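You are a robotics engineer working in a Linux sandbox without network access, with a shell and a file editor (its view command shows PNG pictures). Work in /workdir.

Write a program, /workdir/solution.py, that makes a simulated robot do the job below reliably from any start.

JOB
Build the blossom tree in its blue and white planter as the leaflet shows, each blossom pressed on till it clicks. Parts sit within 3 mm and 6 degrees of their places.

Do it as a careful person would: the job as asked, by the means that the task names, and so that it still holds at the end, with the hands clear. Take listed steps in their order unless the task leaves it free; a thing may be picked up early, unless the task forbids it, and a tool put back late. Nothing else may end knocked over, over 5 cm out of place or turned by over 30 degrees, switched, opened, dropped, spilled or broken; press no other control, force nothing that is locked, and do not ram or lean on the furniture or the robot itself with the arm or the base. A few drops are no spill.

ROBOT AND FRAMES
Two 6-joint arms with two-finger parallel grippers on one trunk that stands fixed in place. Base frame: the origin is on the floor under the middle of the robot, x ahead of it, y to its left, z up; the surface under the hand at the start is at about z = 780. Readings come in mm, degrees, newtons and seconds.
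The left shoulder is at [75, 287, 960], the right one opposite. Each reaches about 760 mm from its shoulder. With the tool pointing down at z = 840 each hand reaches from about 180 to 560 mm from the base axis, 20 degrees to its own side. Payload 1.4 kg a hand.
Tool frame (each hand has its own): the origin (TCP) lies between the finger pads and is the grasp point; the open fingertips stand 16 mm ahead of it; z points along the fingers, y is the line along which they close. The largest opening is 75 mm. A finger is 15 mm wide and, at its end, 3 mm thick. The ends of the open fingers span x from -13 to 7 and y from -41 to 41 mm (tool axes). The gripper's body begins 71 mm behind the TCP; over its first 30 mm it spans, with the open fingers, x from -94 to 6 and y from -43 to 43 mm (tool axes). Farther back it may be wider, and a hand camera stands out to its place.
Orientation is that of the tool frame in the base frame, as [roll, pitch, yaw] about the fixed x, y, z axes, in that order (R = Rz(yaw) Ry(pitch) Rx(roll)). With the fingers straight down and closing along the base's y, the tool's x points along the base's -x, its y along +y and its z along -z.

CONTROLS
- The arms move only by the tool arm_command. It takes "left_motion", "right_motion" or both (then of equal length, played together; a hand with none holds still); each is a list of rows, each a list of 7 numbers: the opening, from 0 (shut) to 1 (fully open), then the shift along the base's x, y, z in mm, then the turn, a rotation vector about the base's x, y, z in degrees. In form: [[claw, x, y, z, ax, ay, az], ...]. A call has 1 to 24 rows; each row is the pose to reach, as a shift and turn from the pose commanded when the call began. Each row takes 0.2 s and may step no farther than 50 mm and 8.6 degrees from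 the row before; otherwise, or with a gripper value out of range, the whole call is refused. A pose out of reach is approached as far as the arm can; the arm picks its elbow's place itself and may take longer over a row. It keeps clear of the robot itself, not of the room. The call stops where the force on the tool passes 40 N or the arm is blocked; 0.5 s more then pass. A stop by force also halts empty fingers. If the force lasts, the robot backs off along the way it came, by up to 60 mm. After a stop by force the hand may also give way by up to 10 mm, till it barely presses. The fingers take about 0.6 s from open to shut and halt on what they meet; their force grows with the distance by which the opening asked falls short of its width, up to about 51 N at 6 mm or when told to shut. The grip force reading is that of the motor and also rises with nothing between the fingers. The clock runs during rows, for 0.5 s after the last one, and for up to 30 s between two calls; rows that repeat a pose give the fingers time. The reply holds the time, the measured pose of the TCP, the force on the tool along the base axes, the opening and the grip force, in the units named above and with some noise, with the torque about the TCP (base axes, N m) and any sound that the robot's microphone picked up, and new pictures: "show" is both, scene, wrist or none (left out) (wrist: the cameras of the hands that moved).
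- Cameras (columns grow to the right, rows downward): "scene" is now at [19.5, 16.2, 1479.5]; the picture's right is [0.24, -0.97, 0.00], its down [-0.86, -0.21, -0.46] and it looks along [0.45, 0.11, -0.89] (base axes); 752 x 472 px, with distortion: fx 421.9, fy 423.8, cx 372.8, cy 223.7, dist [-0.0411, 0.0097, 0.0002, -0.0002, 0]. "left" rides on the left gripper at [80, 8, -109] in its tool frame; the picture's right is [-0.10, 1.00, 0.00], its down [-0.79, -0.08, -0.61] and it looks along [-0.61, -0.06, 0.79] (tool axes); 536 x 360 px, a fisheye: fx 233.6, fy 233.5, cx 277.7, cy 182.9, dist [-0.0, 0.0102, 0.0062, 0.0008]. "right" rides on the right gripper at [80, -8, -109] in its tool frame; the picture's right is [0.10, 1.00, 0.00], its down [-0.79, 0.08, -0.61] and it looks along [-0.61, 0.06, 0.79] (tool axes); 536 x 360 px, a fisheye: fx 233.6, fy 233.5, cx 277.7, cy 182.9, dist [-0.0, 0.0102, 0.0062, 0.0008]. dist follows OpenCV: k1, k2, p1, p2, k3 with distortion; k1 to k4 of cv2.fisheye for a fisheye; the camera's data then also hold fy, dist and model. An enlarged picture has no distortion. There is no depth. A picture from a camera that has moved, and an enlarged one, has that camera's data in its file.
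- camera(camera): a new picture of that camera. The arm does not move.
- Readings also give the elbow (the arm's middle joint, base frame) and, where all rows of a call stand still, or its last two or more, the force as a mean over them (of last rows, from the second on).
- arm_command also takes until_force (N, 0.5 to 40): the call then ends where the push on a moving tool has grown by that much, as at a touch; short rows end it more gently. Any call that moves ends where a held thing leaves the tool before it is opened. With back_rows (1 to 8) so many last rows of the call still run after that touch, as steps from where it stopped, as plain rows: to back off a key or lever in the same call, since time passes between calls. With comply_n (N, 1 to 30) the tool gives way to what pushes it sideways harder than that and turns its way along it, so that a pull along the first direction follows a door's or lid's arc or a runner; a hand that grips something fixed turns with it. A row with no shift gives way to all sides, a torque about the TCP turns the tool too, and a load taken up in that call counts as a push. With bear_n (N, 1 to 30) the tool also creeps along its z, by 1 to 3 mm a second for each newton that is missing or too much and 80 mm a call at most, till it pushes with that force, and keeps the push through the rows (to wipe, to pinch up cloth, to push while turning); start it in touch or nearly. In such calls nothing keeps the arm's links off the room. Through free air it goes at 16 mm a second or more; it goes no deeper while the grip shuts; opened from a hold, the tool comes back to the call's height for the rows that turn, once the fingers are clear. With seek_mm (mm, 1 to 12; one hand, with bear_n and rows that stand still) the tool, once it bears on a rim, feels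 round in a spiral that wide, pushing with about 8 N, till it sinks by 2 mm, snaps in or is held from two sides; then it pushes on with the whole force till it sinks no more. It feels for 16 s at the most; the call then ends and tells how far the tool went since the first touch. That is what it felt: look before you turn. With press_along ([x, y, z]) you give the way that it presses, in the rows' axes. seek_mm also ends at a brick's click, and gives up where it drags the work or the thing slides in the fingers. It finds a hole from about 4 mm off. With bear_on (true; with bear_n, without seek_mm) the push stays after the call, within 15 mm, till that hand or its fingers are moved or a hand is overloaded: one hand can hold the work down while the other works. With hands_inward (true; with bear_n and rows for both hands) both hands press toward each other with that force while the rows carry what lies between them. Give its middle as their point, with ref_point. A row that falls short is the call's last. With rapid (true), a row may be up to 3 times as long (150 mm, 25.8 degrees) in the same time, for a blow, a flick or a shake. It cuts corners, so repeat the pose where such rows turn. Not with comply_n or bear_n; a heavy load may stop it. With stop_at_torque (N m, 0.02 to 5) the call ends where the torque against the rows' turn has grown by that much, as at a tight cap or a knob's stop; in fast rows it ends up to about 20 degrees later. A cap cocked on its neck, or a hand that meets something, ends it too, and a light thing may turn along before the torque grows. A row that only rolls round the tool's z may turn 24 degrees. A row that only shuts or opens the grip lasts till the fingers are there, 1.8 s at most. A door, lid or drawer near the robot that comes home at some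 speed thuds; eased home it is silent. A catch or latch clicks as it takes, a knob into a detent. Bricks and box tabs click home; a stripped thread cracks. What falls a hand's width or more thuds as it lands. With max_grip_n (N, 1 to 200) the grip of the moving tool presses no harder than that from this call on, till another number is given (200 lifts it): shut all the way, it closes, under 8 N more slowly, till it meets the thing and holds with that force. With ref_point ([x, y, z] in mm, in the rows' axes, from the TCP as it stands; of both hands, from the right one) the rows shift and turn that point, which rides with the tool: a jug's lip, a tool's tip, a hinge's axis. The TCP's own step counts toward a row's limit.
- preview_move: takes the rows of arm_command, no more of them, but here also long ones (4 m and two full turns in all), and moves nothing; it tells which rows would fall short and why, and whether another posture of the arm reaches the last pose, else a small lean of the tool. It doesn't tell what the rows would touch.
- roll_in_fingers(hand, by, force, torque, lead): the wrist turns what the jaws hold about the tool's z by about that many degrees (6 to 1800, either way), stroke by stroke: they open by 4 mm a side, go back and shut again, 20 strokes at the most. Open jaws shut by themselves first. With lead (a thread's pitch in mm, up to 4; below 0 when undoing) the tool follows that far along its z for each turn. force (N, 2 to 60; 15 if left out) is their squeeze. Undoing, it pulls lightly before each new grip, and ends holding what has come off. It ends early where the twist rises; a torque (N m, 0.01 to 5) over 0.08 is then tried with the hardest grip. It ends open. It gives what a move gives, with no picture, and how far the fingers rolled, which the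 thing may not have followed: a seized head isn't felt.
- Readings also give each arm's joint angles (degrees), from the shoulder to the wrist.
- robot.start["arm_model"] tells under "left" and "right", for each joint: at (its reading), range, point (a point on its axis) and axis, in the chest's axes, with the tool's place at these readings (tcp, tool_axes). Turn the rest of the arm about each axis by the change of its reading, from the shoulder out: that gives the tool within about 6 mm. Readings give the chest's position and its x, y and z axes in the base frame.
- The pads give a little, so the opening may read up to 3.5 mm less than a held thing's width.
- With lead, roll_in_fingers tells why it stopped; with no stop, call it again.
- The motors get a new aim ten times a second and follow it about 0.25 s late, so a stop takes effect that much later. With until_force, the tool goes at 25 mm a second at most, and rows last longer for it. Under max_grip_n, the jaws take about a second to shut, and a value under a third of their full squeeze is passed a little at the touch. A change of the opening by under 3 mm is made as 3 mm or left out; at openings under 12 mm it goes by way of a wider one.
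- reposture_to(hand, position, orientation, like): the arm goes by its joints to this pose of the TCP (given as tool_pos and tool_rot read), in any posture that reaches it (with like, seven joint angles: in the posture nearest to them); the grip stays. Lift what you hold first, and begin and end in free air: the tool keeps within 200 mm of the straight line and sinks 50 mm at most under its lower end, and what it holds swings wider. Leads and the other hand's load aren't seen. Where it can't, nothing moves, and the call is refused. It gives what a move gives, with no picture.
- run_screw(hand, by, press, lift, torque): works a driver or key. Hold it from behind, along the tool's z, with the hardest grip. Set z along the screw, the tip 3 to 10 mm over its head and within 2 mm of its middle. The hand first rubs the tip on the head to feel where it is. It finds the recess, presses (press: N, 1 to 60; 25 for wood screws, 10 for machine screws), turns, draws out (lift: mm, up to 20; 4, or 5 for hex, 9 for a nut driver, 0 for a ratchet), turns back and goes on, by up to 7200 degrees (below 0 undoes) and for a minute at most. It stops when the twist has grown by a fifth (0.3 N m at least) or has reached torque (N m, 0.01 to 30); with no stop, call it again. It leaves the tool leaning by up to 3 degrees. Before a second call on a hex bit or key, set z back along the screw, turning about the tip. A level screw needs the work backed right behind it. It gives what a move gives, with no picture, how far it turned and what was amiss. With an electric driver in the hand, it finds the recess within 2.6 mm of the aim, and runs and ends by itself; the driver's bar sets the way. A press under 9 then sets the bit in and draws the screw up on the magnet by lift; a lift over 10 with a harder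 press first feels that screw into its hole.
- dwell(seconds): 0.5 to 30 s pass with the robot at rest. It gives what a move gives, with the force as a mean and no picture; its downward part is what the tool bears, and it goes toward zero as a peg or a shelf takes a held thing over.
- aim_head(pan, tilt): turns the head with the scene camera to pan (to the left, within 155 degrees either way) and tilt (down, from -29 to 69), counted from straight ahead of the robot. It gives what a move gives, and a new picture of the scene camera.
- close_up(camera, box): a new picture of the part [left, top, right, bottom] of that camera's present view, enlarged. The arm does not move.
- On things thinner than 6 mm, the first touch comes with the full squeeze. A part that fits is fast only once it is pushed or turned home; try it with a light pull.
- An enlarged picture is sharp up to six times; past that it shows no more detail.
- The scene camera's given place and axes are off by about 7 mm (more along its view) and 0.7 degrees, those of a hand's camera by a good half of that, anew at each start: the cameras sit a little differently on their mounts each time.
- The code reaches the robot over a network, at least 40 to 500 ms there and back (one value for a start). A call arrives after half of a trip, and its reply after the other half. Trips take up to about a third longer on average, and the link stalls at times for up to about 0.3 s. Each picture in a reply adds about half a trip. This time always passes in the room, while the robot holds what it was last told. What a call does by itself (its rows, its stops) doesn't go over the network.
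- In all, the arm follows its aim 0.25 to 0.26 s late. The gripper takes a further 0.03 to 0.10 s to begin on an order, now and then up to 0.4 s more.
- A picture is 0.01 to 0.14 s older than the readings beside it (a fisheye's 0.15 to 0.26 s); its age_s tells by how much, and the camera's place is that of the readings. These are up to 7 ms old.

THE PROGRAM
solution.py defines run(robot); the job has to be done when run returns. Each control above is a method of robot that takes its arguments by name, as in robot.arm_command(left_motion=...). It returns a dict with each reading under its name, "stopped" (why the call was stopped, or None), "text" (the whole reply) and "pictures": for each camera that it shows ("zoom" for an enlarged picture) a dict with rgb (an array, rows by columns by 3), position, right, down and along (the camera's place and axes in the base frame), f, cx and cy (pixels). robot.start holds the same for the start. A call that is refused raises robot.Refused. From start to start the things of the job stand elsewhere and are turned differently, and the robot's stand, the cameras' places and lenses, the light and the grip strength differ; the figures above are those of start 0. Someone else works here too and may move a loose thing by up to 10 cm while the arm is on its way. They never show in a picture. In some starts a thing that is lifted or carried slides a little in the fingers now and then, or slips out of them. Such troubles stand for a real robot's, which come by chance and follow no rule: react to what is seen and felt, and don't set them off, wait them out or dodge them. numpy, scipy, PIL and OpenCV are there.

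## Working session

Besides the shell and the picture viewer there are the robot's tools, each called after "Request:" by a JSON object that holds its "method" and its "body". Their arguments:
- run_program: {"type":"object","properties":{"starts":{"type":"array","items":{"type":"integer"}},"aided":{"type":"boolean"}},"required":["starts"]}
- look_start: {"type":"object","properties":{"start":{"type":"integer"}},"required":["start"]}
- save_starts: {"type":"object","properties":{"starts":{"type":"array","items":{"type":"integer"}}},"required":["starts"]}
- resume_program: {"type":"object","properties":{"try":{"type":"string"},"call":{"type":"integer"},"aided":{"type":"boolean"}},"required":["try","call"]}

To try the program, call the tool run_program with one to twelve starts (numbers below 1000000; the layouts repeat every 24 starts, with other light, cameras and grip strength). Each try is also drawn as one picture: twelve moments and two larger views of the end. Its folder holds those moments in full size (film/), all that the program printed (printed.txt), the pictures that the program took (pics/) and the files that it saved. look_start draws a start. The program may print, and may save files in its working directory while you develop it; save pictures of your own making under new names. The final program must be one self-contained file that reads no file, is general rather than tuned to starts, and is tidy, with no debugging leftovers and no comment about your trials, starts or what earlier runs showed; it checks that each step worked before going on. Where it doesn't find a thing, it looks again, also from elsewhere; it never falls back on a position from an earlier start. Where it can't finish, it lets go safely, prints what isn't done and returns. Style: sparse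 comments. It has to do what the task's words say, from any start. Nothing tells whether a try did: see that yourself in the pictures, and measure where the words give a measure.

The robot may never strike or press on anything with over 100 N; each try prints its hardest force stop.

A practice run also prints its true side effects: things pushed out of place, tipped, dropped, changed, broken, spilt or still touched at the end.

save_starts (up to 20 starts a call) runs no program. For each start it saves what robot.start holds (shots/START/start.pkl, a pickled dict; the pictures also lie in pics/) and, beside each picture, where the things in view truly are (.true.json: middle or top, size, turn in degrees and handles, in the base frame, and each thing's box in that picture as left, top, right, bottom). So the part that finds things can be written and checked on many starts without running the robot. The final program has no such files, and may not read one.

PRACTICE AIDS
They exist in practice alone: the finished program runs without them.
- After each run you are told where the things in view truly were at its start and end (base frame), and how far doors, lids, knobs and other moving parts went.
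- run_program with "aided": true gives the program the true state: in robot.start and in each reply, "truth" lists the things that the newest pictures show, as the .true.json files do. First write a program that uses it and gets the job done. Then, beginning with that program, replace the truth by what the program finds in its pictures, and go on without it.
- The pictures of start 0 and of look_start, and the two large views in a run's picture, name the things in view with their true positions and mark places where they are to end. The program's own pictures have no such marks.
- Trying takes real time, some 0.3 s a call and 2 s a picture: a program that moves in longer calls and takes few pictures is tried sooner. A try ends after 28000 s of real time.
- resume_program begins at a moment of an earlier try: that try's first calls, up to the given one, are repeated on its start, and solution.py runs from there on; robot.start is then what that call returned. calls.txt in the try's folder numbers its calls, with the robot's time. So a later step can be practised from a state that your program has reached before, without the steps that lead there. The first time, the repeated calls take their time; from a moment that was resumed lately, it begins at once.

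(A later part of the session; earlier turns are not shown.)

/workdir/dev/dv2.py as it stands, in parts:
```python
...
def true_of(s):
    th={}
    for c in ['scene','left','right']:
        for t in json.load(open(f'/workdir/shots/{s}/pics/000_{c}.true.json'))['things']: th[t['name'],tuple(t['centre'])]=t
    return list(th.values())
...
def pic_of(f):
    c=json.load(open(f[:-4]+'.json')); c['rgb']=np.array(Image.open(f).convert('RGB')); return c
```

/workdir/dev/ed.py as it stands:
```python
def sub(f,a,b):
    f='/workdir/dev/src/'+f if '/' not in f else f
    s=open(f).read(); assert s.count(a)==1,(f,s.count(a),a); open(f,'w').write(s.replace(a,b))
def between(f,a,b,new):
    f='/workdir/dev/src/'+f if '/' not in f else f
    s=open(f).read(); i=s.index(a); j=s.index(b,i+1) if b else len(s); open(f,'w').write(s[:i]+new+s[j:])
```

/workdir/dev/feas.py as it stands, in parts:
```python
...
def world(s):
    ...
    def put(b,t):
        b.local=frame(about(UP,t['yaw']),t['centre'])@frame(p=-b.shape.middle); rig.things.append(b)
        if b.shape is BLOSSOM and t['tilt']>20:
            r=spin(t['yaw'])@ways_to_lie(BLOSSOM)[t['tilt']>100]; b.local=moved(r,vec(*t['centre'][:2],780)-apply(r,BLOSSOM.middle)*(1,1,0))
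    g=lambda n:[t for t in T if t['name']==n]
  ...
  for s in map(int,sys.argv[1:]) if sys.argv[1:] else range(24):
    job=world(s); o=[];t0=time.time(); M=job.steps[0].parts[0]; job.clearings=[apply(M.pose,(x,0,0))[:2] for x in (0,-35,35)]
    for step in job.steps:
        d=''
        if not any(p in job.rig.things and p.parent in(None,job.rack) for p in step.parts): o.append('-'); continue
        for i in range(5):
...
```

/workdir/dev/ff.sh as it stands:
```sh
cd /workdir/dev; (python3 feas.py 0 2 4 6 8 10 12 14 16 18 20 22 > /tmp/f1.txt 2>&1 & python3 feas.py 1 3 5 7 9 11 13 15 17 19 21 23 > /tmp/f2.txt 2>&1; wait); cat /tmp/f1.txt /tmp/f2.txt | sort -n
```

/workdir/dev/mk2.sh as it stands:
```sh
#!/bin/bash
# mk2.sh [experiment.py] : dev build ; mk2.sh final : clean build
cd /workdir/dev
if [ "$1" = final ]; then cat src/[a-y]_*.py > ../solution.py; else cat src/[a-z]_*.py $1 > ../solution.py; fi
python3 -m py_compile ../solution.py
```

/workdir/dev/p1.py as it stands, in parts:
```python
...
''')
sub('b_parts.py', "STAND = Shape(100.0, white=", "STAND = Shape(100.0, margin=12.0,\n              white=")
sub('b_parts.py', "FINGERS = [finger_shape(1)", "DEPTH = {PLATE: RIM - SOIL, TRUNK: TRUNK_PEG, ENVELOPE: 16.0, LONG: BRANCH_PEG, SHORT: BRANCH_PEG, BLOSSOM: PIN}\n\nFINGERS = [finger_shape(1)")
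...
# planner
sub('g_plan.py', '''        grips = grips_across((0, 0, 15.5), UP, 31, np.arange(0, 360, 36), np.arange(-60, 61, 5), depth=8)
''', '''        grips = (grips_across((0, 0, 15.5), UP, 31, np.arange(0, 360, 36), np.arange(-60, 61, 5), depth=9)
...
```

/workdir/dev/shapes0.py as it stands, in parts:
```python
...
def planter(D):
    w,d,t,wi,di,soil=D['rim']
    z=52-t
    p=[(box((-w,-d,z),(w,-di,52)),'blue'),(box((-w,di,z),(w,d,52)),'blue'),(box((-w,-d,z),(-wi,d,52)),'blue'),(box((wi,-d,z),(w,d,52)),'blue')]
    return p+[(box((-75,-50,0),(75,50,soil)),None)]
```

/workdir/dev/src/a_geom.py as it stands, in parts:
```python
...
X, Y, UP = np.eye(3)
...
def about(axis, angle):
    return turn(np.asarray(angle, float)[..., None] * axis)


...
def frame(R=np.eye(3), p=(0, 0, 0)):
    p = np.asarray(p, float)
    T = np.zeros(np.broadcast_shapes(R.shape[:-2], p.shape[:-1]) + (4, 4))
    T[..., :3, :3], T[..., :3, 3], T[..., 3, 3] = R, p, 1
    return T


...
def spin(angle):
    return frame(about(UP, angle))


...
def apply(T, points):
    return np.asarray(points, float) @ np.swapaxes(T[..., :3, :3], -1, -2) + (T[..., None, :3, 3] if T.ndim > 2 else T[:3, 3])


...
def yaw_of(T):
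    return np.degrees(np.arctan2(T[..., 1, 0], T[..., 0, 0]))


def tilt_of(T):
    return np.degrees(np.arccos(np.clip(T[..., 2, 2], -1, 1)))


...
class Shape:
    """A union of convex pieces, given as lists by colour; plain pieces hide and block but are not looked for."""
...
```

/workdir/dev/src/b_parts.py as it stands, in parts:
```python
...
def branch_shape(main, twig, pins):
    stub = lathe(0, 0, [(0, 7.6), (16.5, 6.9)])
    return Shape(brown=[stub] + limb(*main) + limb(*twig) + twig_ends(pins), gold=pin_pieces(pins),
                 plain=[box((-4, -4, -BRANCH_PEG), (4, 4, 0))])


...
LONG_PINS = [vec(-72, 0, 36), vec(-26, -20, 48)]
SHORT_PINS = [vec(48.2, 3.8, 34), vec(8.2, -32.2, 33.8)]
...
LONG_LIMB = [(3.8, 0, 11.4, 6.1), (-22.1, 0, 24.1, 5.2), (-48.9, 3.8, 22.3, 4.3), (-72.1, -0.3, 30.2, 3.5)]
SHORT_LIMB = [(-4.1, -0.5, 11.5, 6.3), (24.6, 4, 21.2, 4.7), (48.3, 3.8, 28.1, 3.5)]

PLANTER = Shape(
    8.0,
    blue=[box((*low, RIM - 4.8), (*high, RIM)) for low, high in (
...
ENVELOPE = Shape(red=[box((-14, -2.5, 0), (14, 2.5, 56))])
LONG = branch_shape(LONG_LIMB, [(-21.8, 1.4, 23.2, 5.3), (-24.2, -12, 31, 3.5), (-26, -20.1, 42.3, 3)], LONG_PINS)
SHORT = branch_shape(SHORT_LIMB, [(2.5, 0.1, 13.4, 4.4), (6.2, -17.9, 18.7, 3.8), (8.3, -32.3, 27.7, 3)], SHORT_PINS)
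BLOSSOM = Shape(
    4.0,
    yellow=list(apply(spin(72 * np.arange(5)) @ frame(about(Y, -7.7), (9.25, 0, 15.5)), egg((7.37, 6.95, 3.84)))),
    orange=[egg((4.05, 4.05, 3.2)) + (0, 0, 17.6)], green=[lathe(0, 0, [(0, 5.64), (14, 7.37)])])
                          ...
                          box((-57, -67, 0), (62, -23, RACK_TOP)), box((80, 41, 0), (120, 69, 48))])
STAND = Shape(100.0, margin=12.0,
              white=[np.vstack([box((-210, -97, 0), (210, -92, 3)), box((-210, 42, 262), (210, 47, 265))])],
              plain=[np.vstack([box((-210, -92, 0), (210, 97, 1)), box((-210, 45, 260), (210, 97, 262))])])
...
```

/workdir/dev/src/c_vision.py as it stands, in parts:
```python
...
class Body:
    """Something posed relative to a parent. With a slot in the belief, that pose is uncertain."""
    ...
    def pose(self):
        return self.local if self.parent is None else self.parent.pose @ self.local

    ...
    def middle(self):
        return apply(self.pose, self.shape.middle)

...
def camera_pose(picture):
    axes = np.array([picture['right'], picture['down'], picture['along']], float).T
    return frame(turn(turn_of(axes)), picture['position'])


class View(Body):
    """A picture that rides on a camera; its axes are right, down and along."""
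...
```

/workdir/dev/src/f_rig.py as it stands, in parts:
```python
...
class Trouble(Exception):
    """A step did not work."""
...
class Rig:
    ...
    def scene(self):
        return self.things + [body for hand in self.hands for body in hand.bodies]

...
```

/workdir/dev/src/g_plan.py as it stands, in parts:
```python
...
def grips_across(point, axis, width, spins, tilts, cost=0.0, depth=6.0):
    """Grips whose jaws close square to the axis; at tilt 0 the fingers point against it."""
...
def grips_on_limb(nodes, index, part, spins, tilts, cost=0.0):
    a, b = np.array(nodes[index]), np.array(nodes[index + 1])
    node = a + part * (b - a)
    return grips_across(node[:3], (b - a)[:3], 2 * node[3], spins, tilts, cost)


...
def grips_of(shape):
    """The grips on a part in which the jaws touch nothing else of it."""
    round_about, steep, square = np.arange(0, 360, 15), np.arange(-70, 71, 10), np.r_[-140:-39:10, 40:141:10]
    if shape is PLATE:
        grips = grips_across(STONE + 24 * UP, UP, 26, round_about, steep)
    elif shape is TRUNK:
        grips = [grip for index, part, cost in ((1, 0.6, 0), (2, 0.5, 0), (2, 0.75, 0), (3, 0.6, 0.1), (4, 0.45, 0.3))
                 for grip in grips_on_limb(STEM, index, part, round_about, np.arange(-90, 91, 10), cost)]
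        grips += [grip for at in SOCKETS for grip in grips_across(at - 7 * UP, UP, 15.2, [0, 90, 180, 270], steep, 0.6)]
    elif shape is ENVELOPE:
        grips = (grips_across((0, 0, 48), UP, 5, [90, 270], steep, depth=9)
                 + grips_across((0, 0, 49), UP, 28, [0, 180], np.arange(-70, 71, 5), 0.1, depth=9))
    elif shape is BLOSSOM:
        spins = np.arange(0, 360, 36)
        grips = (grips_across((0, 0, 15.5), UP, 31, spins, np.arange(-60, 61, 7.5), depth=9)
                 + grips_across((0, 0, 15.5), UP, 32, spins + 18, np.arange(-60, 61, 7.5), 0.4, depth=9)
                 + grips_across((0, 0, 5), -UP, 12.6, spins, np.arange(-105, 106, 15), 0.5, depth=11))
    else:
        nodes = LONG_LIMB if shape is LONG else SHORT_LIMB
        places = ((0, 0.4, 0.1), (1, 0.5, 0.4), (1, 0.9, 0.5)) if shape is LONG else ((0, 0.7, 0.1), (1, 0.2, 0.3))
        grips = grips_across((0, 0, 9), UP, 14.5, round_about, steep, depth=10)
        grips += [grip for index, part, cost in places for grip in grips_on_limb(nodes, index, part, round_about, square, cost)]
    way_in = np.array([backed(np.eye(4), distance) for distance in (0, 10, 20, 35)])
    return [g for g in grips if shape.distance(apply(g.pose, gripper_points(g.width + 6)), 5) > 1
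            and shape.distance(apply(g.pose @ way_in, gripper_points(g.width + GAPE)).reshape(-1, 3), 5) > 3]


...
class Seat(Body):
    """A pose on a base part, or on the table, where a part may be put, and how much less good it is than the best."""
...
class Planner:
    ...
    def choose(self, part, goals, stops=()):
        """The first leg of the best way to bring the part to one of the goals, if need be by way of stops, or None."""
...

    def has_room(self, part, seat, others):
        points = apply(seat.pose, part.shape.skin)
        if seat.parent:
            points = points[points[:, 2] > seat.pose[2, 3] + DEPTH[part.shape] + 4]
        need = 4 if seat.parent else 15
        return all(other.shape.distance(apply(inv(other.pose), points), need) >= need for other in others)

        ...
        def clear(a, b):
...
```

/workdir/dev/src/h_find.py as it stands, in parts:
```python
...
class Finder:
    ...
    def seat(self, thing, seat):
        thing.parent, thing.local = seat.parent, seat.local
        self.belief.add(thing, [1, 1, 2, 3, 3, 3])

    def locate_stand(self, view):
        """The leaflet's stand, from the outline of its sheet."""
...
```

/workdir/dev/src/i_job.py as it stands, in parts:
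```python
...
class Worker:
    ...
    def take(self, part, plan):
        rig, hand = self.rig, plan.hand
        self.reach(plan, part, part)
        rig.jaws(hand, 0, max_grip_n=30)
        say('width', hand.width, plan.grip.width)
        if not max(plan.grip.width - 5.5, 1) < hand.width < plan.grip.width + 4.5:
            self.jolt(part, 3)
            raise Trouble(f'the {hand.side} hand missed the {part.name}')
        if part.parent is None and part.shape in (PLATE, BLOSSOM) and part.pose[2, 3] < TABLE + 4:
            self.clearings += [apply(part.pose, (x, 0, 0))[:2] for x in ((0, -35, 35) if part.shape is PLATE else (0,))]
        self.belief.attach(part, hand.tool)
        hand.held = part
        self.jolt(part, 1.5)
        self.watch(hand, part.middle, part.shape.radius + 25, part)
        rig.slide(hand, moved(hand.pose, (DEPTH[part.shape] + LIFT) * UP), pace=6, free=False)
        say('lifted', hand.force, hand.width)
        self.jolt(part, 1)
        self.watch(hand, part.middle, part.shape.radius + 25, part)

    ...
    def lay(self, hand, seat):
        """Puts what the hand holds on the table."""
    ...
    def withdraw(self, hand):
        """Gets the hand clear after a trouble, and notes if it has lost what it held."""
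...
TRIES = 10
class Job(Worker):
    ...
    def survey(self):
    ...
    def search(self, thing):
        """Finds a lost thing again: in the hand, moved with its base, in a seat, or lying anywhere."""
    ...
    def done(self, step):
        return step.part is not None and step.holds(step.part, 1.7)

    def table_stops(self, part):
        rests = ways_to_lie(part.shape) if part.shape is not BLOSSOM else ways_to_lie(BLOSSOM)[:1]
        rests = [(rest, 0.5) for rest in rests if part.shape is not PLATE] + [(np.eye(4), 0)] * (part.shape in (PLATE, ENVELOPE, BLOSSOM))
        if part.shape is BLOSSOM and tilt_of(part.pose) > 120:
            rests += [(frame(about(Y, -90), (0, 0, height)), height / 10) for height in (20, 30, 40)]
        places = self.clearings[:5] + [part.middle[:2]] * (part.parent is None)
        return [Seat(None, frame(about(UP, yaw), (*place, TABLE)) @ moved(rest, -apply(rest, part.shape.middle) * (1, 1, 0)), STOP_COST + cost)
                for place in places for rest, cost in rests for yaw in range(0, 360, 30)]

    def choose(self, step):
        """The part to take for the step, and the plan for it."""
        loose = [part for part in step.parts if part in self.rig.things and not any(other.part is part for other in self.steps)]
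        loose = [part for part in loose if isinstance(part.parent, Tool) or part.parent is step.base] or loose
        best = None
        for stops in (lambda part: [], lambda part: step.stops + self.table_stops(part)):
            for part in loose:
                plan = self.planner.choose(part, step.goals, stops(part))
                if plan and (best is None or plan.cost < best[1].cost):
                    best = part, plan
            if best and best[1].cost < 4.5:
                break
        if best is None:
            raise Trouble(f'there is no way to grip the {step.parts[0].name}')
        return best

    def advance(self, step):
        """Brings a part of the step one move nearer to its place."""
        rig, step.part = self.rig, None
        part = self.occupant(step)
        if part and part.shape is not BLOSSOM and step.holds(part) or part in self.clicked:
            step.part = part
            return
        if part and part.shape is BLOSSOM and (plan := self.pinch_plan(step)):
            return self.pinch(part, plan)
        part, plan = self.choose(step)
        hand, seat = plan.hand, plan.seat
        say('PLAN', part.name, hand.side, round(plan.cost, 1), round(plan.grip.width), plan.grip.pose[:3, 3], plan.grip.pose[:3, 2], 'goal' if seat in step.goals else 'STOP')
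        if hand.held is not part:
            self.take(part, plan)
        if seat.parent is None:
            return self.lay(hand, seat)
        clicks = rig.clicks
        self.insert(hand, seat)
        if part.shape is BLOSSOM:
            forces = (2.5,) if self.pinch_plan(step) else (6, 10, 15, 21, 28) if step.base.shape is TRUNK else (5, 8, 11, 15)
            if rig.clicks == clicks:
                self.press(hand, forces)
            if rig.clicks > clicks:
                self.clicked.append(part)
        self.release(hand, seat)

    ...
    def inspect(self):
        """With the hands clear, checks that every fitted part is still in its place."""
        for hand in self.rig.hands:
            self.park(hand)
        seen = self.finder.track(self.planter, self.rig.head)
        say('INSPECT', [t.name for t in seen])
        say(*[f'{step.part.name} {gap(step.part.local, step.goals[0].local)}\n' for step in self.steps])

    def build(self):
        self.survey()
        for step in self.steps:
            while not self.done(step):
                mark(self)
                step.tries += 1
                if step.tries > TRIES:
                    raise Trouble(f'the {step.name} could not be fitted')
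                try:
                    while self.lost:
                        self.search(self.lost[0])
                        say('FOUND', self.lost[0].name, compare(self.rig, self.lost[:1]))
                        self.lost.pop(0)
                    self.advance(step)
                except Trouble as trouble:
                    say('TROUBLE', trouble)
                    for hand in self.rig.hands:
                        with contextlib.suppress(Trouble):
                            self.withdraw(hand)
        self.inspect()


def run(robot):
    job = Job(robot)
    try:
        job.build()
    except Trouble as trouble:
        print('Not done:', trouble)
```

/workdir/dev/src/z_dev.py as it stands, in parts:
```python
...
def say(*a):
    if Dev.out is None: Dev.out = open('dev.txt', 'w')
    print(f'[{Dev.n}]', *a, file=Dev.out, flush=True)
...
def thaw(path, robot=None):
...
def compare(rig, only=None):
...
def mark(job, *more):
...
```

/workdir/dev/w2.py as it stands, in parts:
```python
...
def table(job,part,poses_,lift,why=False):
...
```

```bash
cd /workdir/dev; python3 - <<'EOF'
from ed import *
sub('b_parts.py',"\nPLANTER = Shape(","LONG_TWIG = [(-21.8, 1.4, 23.2, 5.3), (-24.2, -12, 31, 3.5), (-26, -20.1, 42.3, 3)]\nSHORT_TWIG = [(2.5, 0.1, 13.4, 4.4), (6.2, -17.9, 18.7, 3.8), (8.3, -32.3, 27.7, 3)]\n\nPLANTER = Shape(")
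between('b_parts.py',"LONG = branch_shape","BLOSSOM = Shape","LONG = branch_shape(LONG_LIMB, LONG_TWIG, LONG_PINS)\nSHORT = branch_shape(SHORT_LIMB, SHORT_TWIG, SHORT_PINS)\n")
between('g_plan.py',"        nodes = LONG_LIMB if","    way_in =",'''        places = ([(LONG_LIMB, 0, 0.4, 0.1), (LONG_LIMB, 1, 0.5, 0.4), (LONG_LIMB, 1, 0.9, 0.5)] if shape is LONG else
                  [(SHORT_LIMB, 0, 0.7, 0.1), (SHORT_LIMB, 1, 0.2, 0.3), (SHORT_TWIG, 1, 0.2, 0.3)])
        knob = (LONG_PINS if shape is LONG else SHORT_PINS)[1] - 1.5 * UP
        grips = (grips_across((0, 0, 9), UP, 14.5, round_about, steep, depth=10)
                 + grips_across(knob, UP, 10.4, round_about, steep, 1.2, depth=9))
        grips += [grip for nodes, index, part, cost in places for grip in grips_on_limb(nodes, index, part, round_about, square, cost)]
''')
EOF
cat > w4.py <<'EOF'
from w2 import *
for s in map(int,sys.argv[1:]):
    job=world(s); things=job.rig.things; st=[t for t in things if t.shape is STAND]
    B=[b for b in job.blossoms if b in things]
    def best(b):
        t=table(job,b,[b.pose],26); return ' '.join('%s%d/%.1f'%(h,sum(k[0]==h for k in t),min([c for k,c in t.items() if k[0]==h],default=99)) for h in 'lr')
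    r0=[best(b) for b in B]
    for step in job.steps[:5]:
        part=step.parts[0]; part.parent,part.local=step.goals[0].parent,step.goals[0].local
    r1=[best(b) for b in B]
    print(s,'planter',job.planter.pose[:2,3].round(),'stand',st and apply(st[0].pose,(-210,0,0))[:2].round())
    for b,a,c in zip(B,r0,r1):
        if 'r0/' in c or any(float(x.split('/')[1])>1 for x in c.split()[1:]): print('   ',b.middle.round(),round(tilt_of(b.pose)),a,'| tree:',c)
EOF
python3 w4.py 0 5 6 10 17 19 21
```

```text
0 planter [404.  40.] stand [ 350. -346.]
    [ 328. -301.  791.] 55 l0/99.0 r0/99.0 | tree: l0/99.0 r0/99.0
5 planter [412.  16.] stand []
    [ 371. -134.  790.] 0 l37/0.0 r99/0.0 | tree: l1/2.3 r5/1.3
6 planter [422. -23.] stand [ 330. -337.]
    [417. 129. 790.] 0 l76/0.0 r27/0.1 | tree: l3/1.5 r0/99.0
10 planter [445.  62.] stand [ 384. -306.]
    [465. -59. 790.] 0 l19/0.3 r63/0.2 | tree: l0/99.0 r1/2.5
    [ 385. -243.  798.] 0 l2/1.1 r12/1.1 | tree: l2/1.1 r10/1.1
    [ 473. -256.  798.] 0 l0/99.0 r1/1.9 | tree: l0/99.0 r0/99.0
17 planter [403. -40.] stand []
    [375.  90. 790.] 0 l59/0.1 r55/0.1 | tree: l0/99.0 r1/2.8
19 planter [417. -13.] stand [ 313. -376.]
21 planter [509.  -3.] stand [ 427. -356.]
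    [ 512. -119.  790.] 0 l0/99.0 r39/0.2 | tree: l0/99.0 r9/1.4
    [ 543. -321.  791.] 55 l0/99.0 r0/99.0 | tree: l0/99.0 r0/99.0
```

```bash
cd /workdir/dev; python3 - <<'EOF'
from ed import *
sub('b_parts.py',"margin=12.0","margin=6.0")
sub('i_job.py',"((0, -35, 35) if","((0, -50, 50) if")
sub('i_job.py','''    def advance(self, step):''','''    def hemmed_in(self):
        """The loose blossoms that will be hard to take once the tree stands."""
        things, ghosts = self.rig.things, {self.planter: self.planter}
        loose = [blossom for blossom in self.blossoms if blossom in things and blossom.parent is None]
        for step in self.steps:
            ghosts[step if len(step.parts) > 1 else step.parts[0]] = Body(step.goals[0].local, ghosts[step.base], step.parts[0].shape)
        self.rig.things = things + list(ghosts.values())
        ease = [self.planner.ease(blossom) for blossom in loose]
        self.rig.things = things
        return [blossom for blossom, cost in zip(loose, ease) if cost > 0.9 and self.planner.ease(blossom) < cost - 0.4]

    def clear_away(self, blossom):
        plan = self.planner.choose(blossom, self.table_stops(blossom, self.clearings[:3]))
        if plan:
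            say('CLEAR', blossom.middle, plan.hand.side, round(plan.cost, 1))
            self.take(blossom, plan)
            self.lay(plan.hand, plan.seat)

    def advance(self, step):''')
sub('i_job.py',"    def table_stops(self, part):","    def table_stops(self, part, places):")
sub('i_job.py',"        places = self.clearings[:5] + [part.middle[:2]] * (part.parent is None)\n","")
sub('i_job.py',"self.table_stops(part)):","self.table_stops(part, self.clearings[:5] + [part.middle[:2]] * (part.parent is None))):")
between('i_job.py',"    def build(self):","def run(robot)",'''    def attempt(self, action, *arguments):
        """Finds what was lost, then acts; after a trouble the hands get clear."""
        mark(self)
        try:
            while self.lost:
                self.search(self.lost[0])
                say('FOUND', self.lost[0].name, compare(self.rig, self.lost[:1]))
                self.lost.pop(0)
            action(*arguments)
        except Trouble as trouble:
            say('TROUBLE', trouble)
            for hand in self.rig.hands:
                with contextlib.suppress(Trouble):
                    self.withdraw(hand)

    def build(self):
        if not self.rig.things:
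            self.survey()
        for step in self.steps:
            while not self.done(step):
                if step is self.steps[1] and not step.tries:
                    for blossom in self.hemmed_in():
                        self.attempt(self.clear_away, blossom)
                step.tries += 1
                if step.tries > TRIES:
                    raise Trouble(f'the {step.name} could not be fitted')
                self.attempt(self.advance, step)
        self.inspect()


''')
sub('g_plan.py','''    def has_room(self''','''    def ease(self, part):
        """What it costs to take the part from where it is."""
        plan = self.choose(part, [Seat(None, part.pose)])
        return plan.cost / 2 if plan else np.inf

    def has_room(self''')
sub('/workdir/dev/feas.py',"for x in (0,-35,35)]\n    for step in job.steps:\n        d=''\n","""for x in (0,-50,50)]
    for step in job.steps:
        d=''
        if step is job.steps[1]:
            for b in job.hemmed_in():
                p=job.planner.choose(b,job.table_stops(b,job.clearings[:3])); d+='(NOC)' if p is None else '(C%.1f)'%p.cost
                if p: b.local=p.seat.local
""")
EOF
python3 - <<'EOF'
from dv2 import *
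for s in (0,3,10,19):
    job=thaw(f'/workdir/runs/019_start{s}/C.pk'); rig=job.rig
    for b in rig.things:
        if b.shape is BLOSSOM and tilt_of(b.pose)>20: print('lying',b.middle.round(),b.pose[:3,2],yaw_of(b.pose),[t['yaw'] for t in true_of(s) if t['name']=='blossom' and t['tilt']>20])
    f=sorted(glob.glob(f'/workdir/runs/019_start{s}/pics/*scene.png'))[2]
    p=pic_of(f); v=View(p,Body(camera_pose(p)),camera_pose(p)); rig.things=[]
    sc=job.finder.locate_stand(v); tr=[t for t in true_of(s) if 'leaflet' in t['name']][0]; T=frame(about(UP,tr['yaw']),tr['centre'])@frame(p=-STAND.middle)
    c=[(-210,-97,0),(-210,45,263)]; print(s,sc,(apply(rig.things[0].pose,c)-apply(T,c)).round().tolist())
EOF
bash ff.sh | grep -E 'NO|>|[4-9]\.[0-9]|Err|\(C'
```

```text
lying [ 332. -305.  793.] [-0.2  -0.79  0.57] 47.85525679562398 [144.0]
0 True [[-1.0, -3.0, -0.0], [-1.0, -3.0, -0.0]]
3 True [[9.0, -7.0, -0.0], [9.0, -7.0, -0.0]]
10 True [[3.0, 10.0, -0.0], [3.0, 10.0, -0.0]]
lying [ 292. -124.  785.] [-0.01 -0.   -1.  ] 175.32562317930433 [-113.0]
19 True [[-0.0, -5.0, -0.0], [-1.0, -2.0, -0.0]]
 0 l0.1 w26 t20|l0.5 w10 t26|l2.9 w28 t55|l1.4 w10 t20|l1.3 w7 t18|l0.0[r2.7]|r0.0[r1.9]|l0.2[r2.4]|r0.1[r1.7]|l0.6|NONE 8s
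 5 l0.4 w26 t20|(C2.0)(C2.1)l0.8 w17 t25|l2.2 w28 t5|l1.6 w9 t21|l1.2 w9 t19|r0.0[r4.6]|l0.1[l3.8]|r0.0[l2.4]|l0.1[l1.9]|r0.0|l0.9 5s
 6 l0.1 w26 t20|(C2.0)l0.5 w10 t25|l3.0 w28 t55|l1.4 w10 t20|l1.4 w9 t34|l0.1[r2.5]|r0.0[r2.1]|r1.1[l2.0]|r0.1[r1.9]|r1.3|r1.9 6s
10 l0.1 w26 t20|(C2.2)(C2.1)l0.8 w17 t25|l1.8 w28 t5|l1.7 w9 t21|l1.2 w9 t24|r0.1[NO]|l0.1[l3.4]|r0.1[r1.7]|l2.3[l1.9]|r3.4|r6.0>T l0.1 12s
12 r0.6 w26 t20|l3.2 w10 t36|l4.0 w5 t20>T r1.8 w28 t5|l4.7 w9 t31>S r1.6 w10 t20|l2.1 w9 t19|r0.0[NO]|r0.0[l3.0]|r0.3[l2.7]|l0.0[l1.7]|r0.4|r3.5 7s
15 l0.4 w26 t20|l3.3 w10 t31>S l0.6 w17 t25|l6.8 w28 t20>T l4.7 w5 t50|l2.1 w9 t21|l2.8 w9 t24|l0.6[NO]|l0.2[l3.7]|r0.0[r1.7]|l0.0[l1.8]|l0.4|r2.0 4s
17 r0.1 w26 t20|(C2.1)l0.4 w10 t25|l3.0 w28 t55|l1.3 w10 t20|l1.0 w9 t34|r0.0[r2.6]|r0.1[l2.1]|l0.4[l2.1]|r0.4[r2.2]|r0.5|r1.0 6s
19 l0.0 w26 t20|l0.4 w10 t25|l2.9 w28 t55|l1.3 w10 t20|r0.8 w9 t27|l0.0[r2.7]|r0.0[l2.0]|r1.4[l2.1]|r0.1[r2.0]|r0.5|NONE 3s
21 r0.2 w26 t20|(C2.5)l1.2 w10 t35|l2.7 w28 t55|l1.3 w10 t20|r1.1 w9 t35|l0.1[l2.4]|r0.2[r1.8]|l0.8[l1.7]|r0.7[r1.7]|r2.3|r6.7>T r1.4 5s
```

```bash
cd /workdir/dev; python3 - <<'EOF'
from ed import *
between('g_plan.py',"        spins = np.arange(0, 360, 36)","    else:\n        places",'''        spins, tilts = np.arange(0, 360, 36), np.arange(-97.5, 98, 7.5)
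        grips = (grips_across((0, 0, 15.5), UP, 31, spins, tilts, depth=9)
                 + grips_across((0, 0, 15.5), UP, 32, spins + 18, tilts[1::2], 0.4, depth=9)
                 + grips_across((0, 0, 4.5), -UP, 12.5, spins, np.arange(-45, 46, 7.5), 0.5, depth=11))
''')
sub('i_job.py',"for height in (20, 30, 40)]","for height in (25, 35, 45)]")
sub('/workdir/dev/feas.py',"r=spin(t['yaw'])@ways","r=spin({0:76}.get(s,t['yaw']))@ways")
EOF
cat > w3.py <<'EOF'
from w2 import *
job=world(19); M=job.steps[0].parts[0]; job.clearings=[apply(M.pose,(x,0,0))[:2] for x in (0,-50,50)]; M.local=job.steps[0].goals[0].pose
b=[b for b in job.blossoms if b in job.rig.things and tilt_of(b.pose)>100][0]; print(b.pose[:3,3],b.middle)
g=grips_of(BLOSSOM); print(len(g),sum(x.width<20 for x in g))
pk=table(job,b,[b.pose],26); print(len(pk),sorted({round(tilt_of(g[i].pose)) for h,i in pk}))
for s in job.table_stops(b,job.clearings[:1])[::6]:
    t=table(job,b,[s.pose],26); print(round(tilt_of(s.pose)),s.pose[2,3].round(),len(t),len(set(t)&set(pk)),end=' | ')
EOF
python3 w3.py; python3 feas.py 0 19 21
```

```text
[ 291.61 -123.91  800.69] [ 292.   -123.    790.35]
490 90
61 [0, 8, 15, 23, 30]
55 785.0 10 0 | 55 785.0 8 0 | 0 780.0 152 0 | 0 780.0 152 0 | 90 805.0 52 0 | 90 805.0 11 0 | 90 815.0 70 0 | 90 815.0 20 0 | 90 825.0 84 0 | 90 825.0 26 0 |  0 l0.1 w26 t20|l0.5 w10 t26|l2.9 w28 t55|l1.4 w10 t20|l1.3 w7 t18|l0.0[r2.7]|r0.0[r1.9]|l0.2[r2.4]|r0.1[r1.7]|l0.6|r6.4>T l1.3 8s
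19 l0.0 w26 t20|l0.4 w10 t25|l2.9 w28 t55|l1.3 w10 t20|r0.8 w9 t27|l0.0[r2.7]|r0.0[l2.0]|r1.4[l2.1]|r0.1[r2.0]|r0.5|NONE 4s
21 r0.2 w26 t20|(C2.5)l1.2 w10 t35|l2.7 w28 t55|l1.3 w10 t20|r1.1 w9 t35|l0.1[l2.4]|r0.2[r1.8]|l0.8[l1.7]|r0.7[r1.7]|r2.4|r6.7>T r1.4 5s
```

```bash
cd /workdir/dev; python3 - <<'EOF'
from ed import *
sub('i_job.py',"for height in (25, 35, 45)]","for height in (35, 45, 55, 65)]")
sub('g_plan.py',"grips_across((0, 0, 4.5), -UP, 12.5, spins, np.arange(-45, 46, 7.5), 0.5, depth=11)","grips_across((0, 0, 3.5), -UP, 12.2, spins, np.arange(-45, 46, 7.5), 0.5, depth=11.5)")
EOF
cat >> w3.py <<'EOF'
print(); print(sorted({int(round(np.degrees(np.arctan2(x.pose[2,0],x.pose[2,2])))) for x in g if x.width<20}), sorted({int(round(np.degrees(np.arctan2(g[i].pose[2,0],g[i].pose[2,2])))) for h,i in pk}))
p=job.planner.choose(b,job.steps[10].goals,job.table_stops(b,job.clearings)); print(job.planner.it, p and (p.cost,p.seat.pose[:3,3]))
EOF
python3 w3.py; python3 feas.py 19
```

```text
[ 291.61 -123.91  800.69] [ 292.   -123.    790.35]
520 120
100 [0, 8, 15, 23, 30, 38]
55 785.0 10 0 | 55 785.0 8 0 | 0 780.0 152 0 | 0 780.0 152 0 | 90 815.0 70 0 | 90 815.0 24 0 | 90 825.0 84 0 | 90 825.0 26 0 | 90 835.0 97 0 | 90 835.0 34 1 | 90 845.0 113 0 | 90 845.0 41 2 | 
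[-45, -38, -37, -30, -23, -22, -15, -8, -7, 0, 7, 8, 15, 22, 23, 30, 37, 38] [-38, -37, -30, -23, -22, -15, -8, -7, 0, 7, 8, 15, 22, 23, 30, 37, 38]
238 (np.float64(11.971493443563194), array([291.65,   7.42, 825.  ]))
19 l0.0 w26 t20|l0.4 w10 t25|l2.9 w28 t55|l1.3 w10 t20|r0.8 w9 t27|l0.0[r2.7]|r0.0[l2.0]|r1.4[l2.1]|r0.1[r2.0]|r0.5|r12.2>T !r1.4 9s
```

```bash
cd /workdir/dev; echo "" > x0.py; ./mk2.sh x0.py; cat > lg.sh <<'EOF'
#!/bin/bash
# lg.sh RUNDIRGLOB [pattern]: condensed dev log
for d in /workdir/runs/$1*; do echo "== $d"; grep -vE '\] look|CHECKPOINT' $d/dev.txt | grep -E "${2:-.}" | sed -e 's/  */ /g' -e 's/\[ /[/g' -e 's/ \]/]/g' | cut -c1-${W:-150}; cat $d/printed.txt | tail -12; done
EOF
chmod +x lg.sh
```

```text
(no output)
```

Request:
{"method": "run_program", "body": {"starts": [1,2], "aided": true}}

```text
start 1: the program ran to its end; ended at 1230 s after 555 calls; force stops 0; side effects: parcel c was pushed out of place; picture: runs/028_start1/film.png
truly, at the start (base frame, mm): planter middle [525.0, 1.0, 806.0], turned -96.0 degrees; moss plate middle [379.0, 59.0, 801.0], turned -73.0 degrees; tree trunk middle [499.0, 330.0, 878.0], turned -102.0 degrees; lucky envelope middle [477.0, 221.0, 846.0], turned -102.0 degrees; long branch middle [404.0, 406.0, 837.0], turned -102.0 degrees; short branch middle [373.0, 284.0, 831.0], turned -102.0 degrees; blossom middle [386.0, -87.0, 790.0], turned 91.0 degrees; blossom middle [406.0, -296.0, 798.0], turned 59.0 degrees; blossom middle [332.0, -315.0, 790.0], turned -179.0 degrees; blossom middle [495.0, -147.0, 790.0], turned 35.0 degrees; blossom middle [361.0, -141.0, 790.0], turned 99.0 degrees; blossom middle [513.0, -257.0, 798.0], turned 177.0 degrees; branch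 rack middle [443.0, 330.0, 804.0], turned -102.0 degrees; blossom board middle [461.0, -251.0, 786.0], turned -90.0 degrees; parcel middle [645.0, 60.0, 805.0], turned -90.0 degrees; parcel middle [645.0, -80.0, 810.0], turned -90.0 degrees
truly, at the end (base frame, mm): planter middle [539.0, -36.0, 806.0], turned -102.0 degrees; moss plate middle [539.0, -35.0, 847.0], turned -103.0 degrees; tree trunk middle [543.0, -21.0, 894.0], turned -103.0 degrees; lucky envelope middle [505.0, -71.0, 846.0], turned -102.0 degrees; long branch middle [553.0, 70.0, 909.0], turned -103.0 degrees; short branch middle [511.0, -94.0, 930.0], turned -103.0 degrees; blossom middle [539.0, 66.0, 947.0], turned 112.0 degrees; blossom middle [548.0, 6.0, 966.0], turned 113.0 degrees; blossom middle [521.0, -124.0, 961.0], turned -173.0 degrees; blossom middle [539.0, -39.0, 984.0], turned 41.0 degrees; blossom middle [568.0, 106.0, 933.0], turned -176.0 degrees; blossom middle [495.0, -77.0, 961.0], turned -177.0 degrees; blossom tree leaflet middle [456.0, -560.0, 913.0], turned -89.0 degrees; ink pad middle [480.0, 560.0, 788.0], turned -90.0 degrees; blossom board middle [461.0, -251.0, 786.0], turned -90.0 degrees; thank-you card middle [360.0, 600.0, 780.0], turned -90.0 degrees

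start 2: the program ran to its end; ended at 682 s after 313 calls; force stops 0; side effects: tree envelope is still touched; picture: runs/028_start2/film.png
truly, at the start (base frame, mm): planter middle [406.0, 18.0, 806.0], turned -92.0 degrees; moss plate middle [267.0, 43.0, 801.0], turned -111.0 degrees; tree trunk middle [374.0, 339.0, 878.0], turned -90.0 degrees; lucky envelope middle [373.0, 228.0, 846.0], turned -90.0 degrees; long branch middle [266.0, 395.0, 837.0], turned -90.0 degrees; short branch middle [259.0, 271.0, 831.0], turned -90.0 degrees; blossom middle [301.0, -72.0, 790.0], turned 12.0 degrees; blossom middle [228.0, -266.0, 790.0], turned 21.0 degrees; blossom middle [245.0, -128.0, 790.0], turned 177.0 degrees; blossom middle [234.0, -73.0, 790.0], turned 76.0 degrees; blossom middle [393.0, -116.0, 790.0], turned 146.0 degrees; blossom middle [369.0, -253.0, 798.0], turned 127.0 degrees; blossom board middle [349.0, -220.0, 786.0], turned -86.0 degrees; blossom tree leaflet middle [331.0, -527.0, 913.0], turned -90.0 degrees; branch rack middle [319.0, 329.0, 804.0], turned -90.0 degrees; bead pouch middle [545.0, -280.0, 787.0], turned -90.0 degrees
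truly, at the end (base frame, mm): planter middle [406.0, 18.0, 806.0], turned -92.0 degrees; moss plate middle [405.0, 19.0, 847.0], turned -92.0 degrees; tree trunk middle [407.0, 33.0, 894.0], turned -92.0 degrees; lucky envelope middle [376.0, -26.0, 895.0], turned -92.0 degrees; long branch middle [266.0, 395.0, 837.0], turned -90.0 degrees; short branch middle [259.0, 271.0, 831.0], turned -90.0 degrees; blossom middle [301.0, -72.0, 790.0], turned 12.0 degrees; blossom middle [228.0, -266.0, 790.0], turned 21.0 degrees; blossom middle [245.0, -128.0, 790.0], turned 177.0 degrees; blossom middle [234.0, -73.0, 790.0], turned 76.0 degrees; blossom middle [393.0, -116.0, 790.0], turned 146.0 degrees; blossom middle [369.0, -253.0, 798.0], turned 127.0 degrees; parcel middle [545.0, -30.0, 810.0], turned -90.0 degrees; blossom board middle [349.0, -220.0, 786.0], turned -86.0 degrees; parcel middle [545.0, -160.0, 815.0], turned -90.0 degrees; parcel middle [545.0, 110.0, 805.0], turned -90.0 degrees
Not done: the envelope could not be fitted
```

```bash
cd /workdir/dev; ./lg.sh 028_start1 'survey|leafl|PLAN|TROUB|FOUND|seen|sunk|left|PINCH|squeez|press|insight|spotter|STOP|HEARD|INSP|^ '
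```

```text
== /workdir/runs/028_start1
[16] survey True []
[18] leafl(19,1,-0|1,0/0) plant(14,0,-0|-0,0/0) moss (14,1,-0|-0,0/0) trunk(14,1,0|0,1/0) bloss(13,2,0|-0,0/0) bloss(14,1,-1|-1,0/0) bloss(14,1,1|-1,0
[18] PLAN moss plate right 0.5 26 [17.17 5.3 28.2] [-0.25 0.43 -0.87] goal
[35] head insight 0.29
[37] spotter [35.15 4.74 145.18 -35.85 85.55 -46.99] 0.87
[46] seen [0.79 -0.43 -5.06] [-0.05 0.78 0.33]
[50] sunk [1.45 0.46 0.29 -0.15 0.36 -0.16] [-1.8 -1.2 -1.]
[54] left [-0.54 1.28 0.21 -0.44 -0.09 0.15]
[54] PLAN trunk left 1.4 10 [20.01 -4.16 123.56] [0.31 0.54 -0.78] goal
[79] head insight 0.36
[81] spotter [44.96 10.17 149.85 -49.47 95.06 -88.42] 0.89
[97] seen [-0.42 -0.92 -7.35] [0.73 0.92 -0.16]
[102] sunk [0.12 -0.32 -0. 0.17 0.32 0.09] [-3.4 2.9 -1.7]
[107] left [0.27 -0.28 0.27 0.01 0.04 0.08]
[107] PLAN envelope left 2.6 28 [0. -8.52 52.52] [0. 0.82 -0.57] goal
[123] head insight 0.0
[124] spotter [8.15 4.29 137.92 -19.41 45.35 -28.74] 0.83
[137] seen [-0.37 0.15 -5.64] [0.66 0.48 -0.11]
[141] sunk [0.9 -0.85 0.19 0.22 0.55 0.31] [0.2 -1. 1.]
[145] left [0.59 0.74 0.35 -0.36 0.22 0.61]
[145] PLAN long branch left 1.1 9 [-43.96 0.24 27.46] [-0.05 0.51 -0.86] goal
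[162] TROUBLE the trunk is not where it was expected
[167] FOUND trunk trunk(-9,-0,1|-0,1/0)
[167] PLAN long branch left 0.6 8 [-44.54 -1.49 31.11] [0.26 0.38 -0.89] goal
[170] head insight 0.28
[172] spotter [14.84 -8.42 129.19 -1.88 50.46 -68.8] 0.86
[192] seen [0.45 -0.38 -3.77] [0.08 1.23 -0.01]
[197] sunk [0.11 -0.09 -0.15 0.13 -0.31 0.27] [-1.9 0.4 -0.4]
[202] left [-0.25 0.08 0.06 0.73 -2.73 -0.09]
[202] PLAN short branch left 2.4 10 [6.31 -39.27 37.91] [0.17 0.62 -0.77] goal
[208] TROUBLE the short branch is not where it was expected
[215] FOUND short branch short(-9,-1,-1|-0,8/9)
[215] PLAN short branch right 0.7 9 [33.7 2.26 26.84] [-0.43 0.39 -0.82] goal
[228] TROUBLE the short branch is not where it was expected
[234] FOUND short branch short(-11,-1,-1|1,23/25)
[234] PLAN short branch right 0.8 8 [36.24 5.31 25.89] [-0.66 0.16 -0.73] goal
[238] head insight 0.61
[250] seen [0.23 -0.55 -10.31] [-0.44 1.98 0.06]
[254] sunk [0.01 0.3 -0.7 0.21 0.09 -0.7] [0.1 -0.2 0.3]
[258] left [-0.02 0.06 -0.48 1.06 2.81 -0.46]
[258] PLAN blossom left 0.6 31 [-3.66 5.04 22.29] [0.29 -0.4 -0.87] goal
[274] head insight 0.24
[276] spotter [53.5 -9.83 160.41 -52.7 123.28 95.51] 0.53
[288] seen [0.4 0.23 -5.04] [0.78 1. 0.23]
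[289] press 2.5 [1. -0.3 1.5]
[295] left [-0.06 -0.66 1.25 0.28 0.11 -0.75]
[295] PINCH left 2.6 34 [0.25 0.94 -0.21] [-0.97 0.26 0.]
[306] HEARD heard: snap
[306] squeezed 12 27.2 [-0.1 0.8 0.]
[310] left [-0.05 -0.13 0.05 -0.17 -0.3 142.71]
[310] PLAN blossom right 0.0 31 [-5.03 1.64 23.05] [0.36 -0.12 -0.92] goal
[329] head insight 0.3
[331] spotter [19.98 5.91 105.13 18.19 37.86 -82.98] 0.58
[343] seen [0.48 0.12 -2.74] [-0.32 -0.02 0.47]
[344] press 2.5 [-1.4 -0.2 1.1]
[350] left [-0.2 -0.24 1.24 0.4 -0.13 -0.79]
[350] PINCH left 1.8 32 [0.49 0.85 -0.21] [-0.87 0.5 0.]
[360] HEARD heard: snap
[360] squeezed 12 30.0 [-0.3 0.2 -0.2]
[365] left [-0.09 0.06 -0.11 0.18 -1.02 141.56]
[365] PLAN blossom left 1.9 31 [0. 6.23 22.29] [-0. -0.5 -0.87] goal
[385] head insight 0.03
[387] spotter [24.69 6.56 150.07 -60.11 75.11 85.89] 0.53
[399] seen [0.42 0.26 -4.39] [0.96 1.6 -1.09]
[400] press 2.5 [1. 0.4 2.3]
[406] left [0.16 -0.53 1.05 -0.17 -0.06 -0.8]
[406] PINCH left 1.9 32 [0.25 0.94 -0.21] [-0.97 0.26 0.]
[418] HEARD heard: snap
[418] squeezed 12 30.6 [0.5 0.4 -0.1]
[422] left [-0.09 -0.33 0.23 0.16 -0.73 -144.77]
[422] PLAN blossom right 0.2 31 [-3.11 4.28 23.05] [0.22 -0.31 -0.92] goal
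[442] head insight 0.05
[443] spotter [32.04 9.17 101.43 3.36 65.25 -14.64] 0.52
[455] seen [-0.02 0.52 -6.3] [-1.78 0.72 0.74]
[456] press 2.5 [-0.6 0.1 1.6]
[461] left [-0.12 -0.55 1.28 0.54 -0. 0.55]
[461] PINCH right 1.7 32 [-0.69 0.69 -0.21] [0.71 0.71 0.]
[471] HEARD heard: snap
[471] squeezed 12 30.4 [0.4 0.6 -0.2]
[475] left [0.09 -0.15 0.15 0.66 -1.2 144.9]
[475] PLAN blossom right 2.0 31 [0. 7.07 21.42] [-0. -0.61 -0.79] goal
[489] head insight 0.16
[491] spotter [5.89 17.46 87.09 41.49 28.98 -102.89] 0.57
[500] seen [-0.85 0.06 -0.4] [-0.39 0.67 0.17]
[509] seen [0.61 -0.44 -6.67] [-0.17 0.68 -0.2]
[510] press 6 [1.8 1. 8.2]
[511] HEARD heard: snap
[511] press 10 [-1.8 -2.3 10.8]
[516] left [-0.48 -0.08 -0.23 -0.25 -0.17 -0.16]
[516] PLAN blossom right 1.8 31 [-6.72 -2.18 21.42] [0.58 0.19 -0.79] goal
[532] head insight 0.04
[534] spotter [24.85 -6.74 125.57 -3.11 58.65 -108.47] 0.73
[543] seen [0. -0.17 -6.51] [-0.4 1.05 -0.29]
[544] press 6 [-1.8 -1.9 5.]
[545] HEARD heard: snap
[545] press 10 [1.8 0.5 13.5]
[550] left [0.17 0.18 -0.19 0.06 0.04 -0.33]
[555] INSPECT ['planter', 'moss plate', 'trunk', 'blossom', 'blossom', 'blossom', 'blossom', 'blossom', 'blossom', 'envelope', 'long branch', 'short b
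 trunk [-0.02 0.25 -0.93 -0.12 0. -0.19]
 envelope [-0.4 -0.46 1.23 -3.81 0.01 0.29]
 long branch [-0.63 -0.25 0.03 2.42 -2.82 -0.09]
 short branch [0.54 -0.38 -0.18 2.13 2.76 -0.02]
 blossom [-0.04 -0.19 -0.04 0.1 0.24 142.81]
 blossom [-0.08 -0.17 -0.17 0.19 -0.57 141.25]
 blossom [-0.1 -0.33 0.07 0.12 -0.3 -144.81]
 blossom [-0.07 -0.09 0.01 0.17 -0.61 144.94]
 blossom [-0.19 -0.04 -0.07 0.01 -0.08 -144.4]
 blossom [0.13 0.2 -0.18 0.04 0.02 143.62]
```

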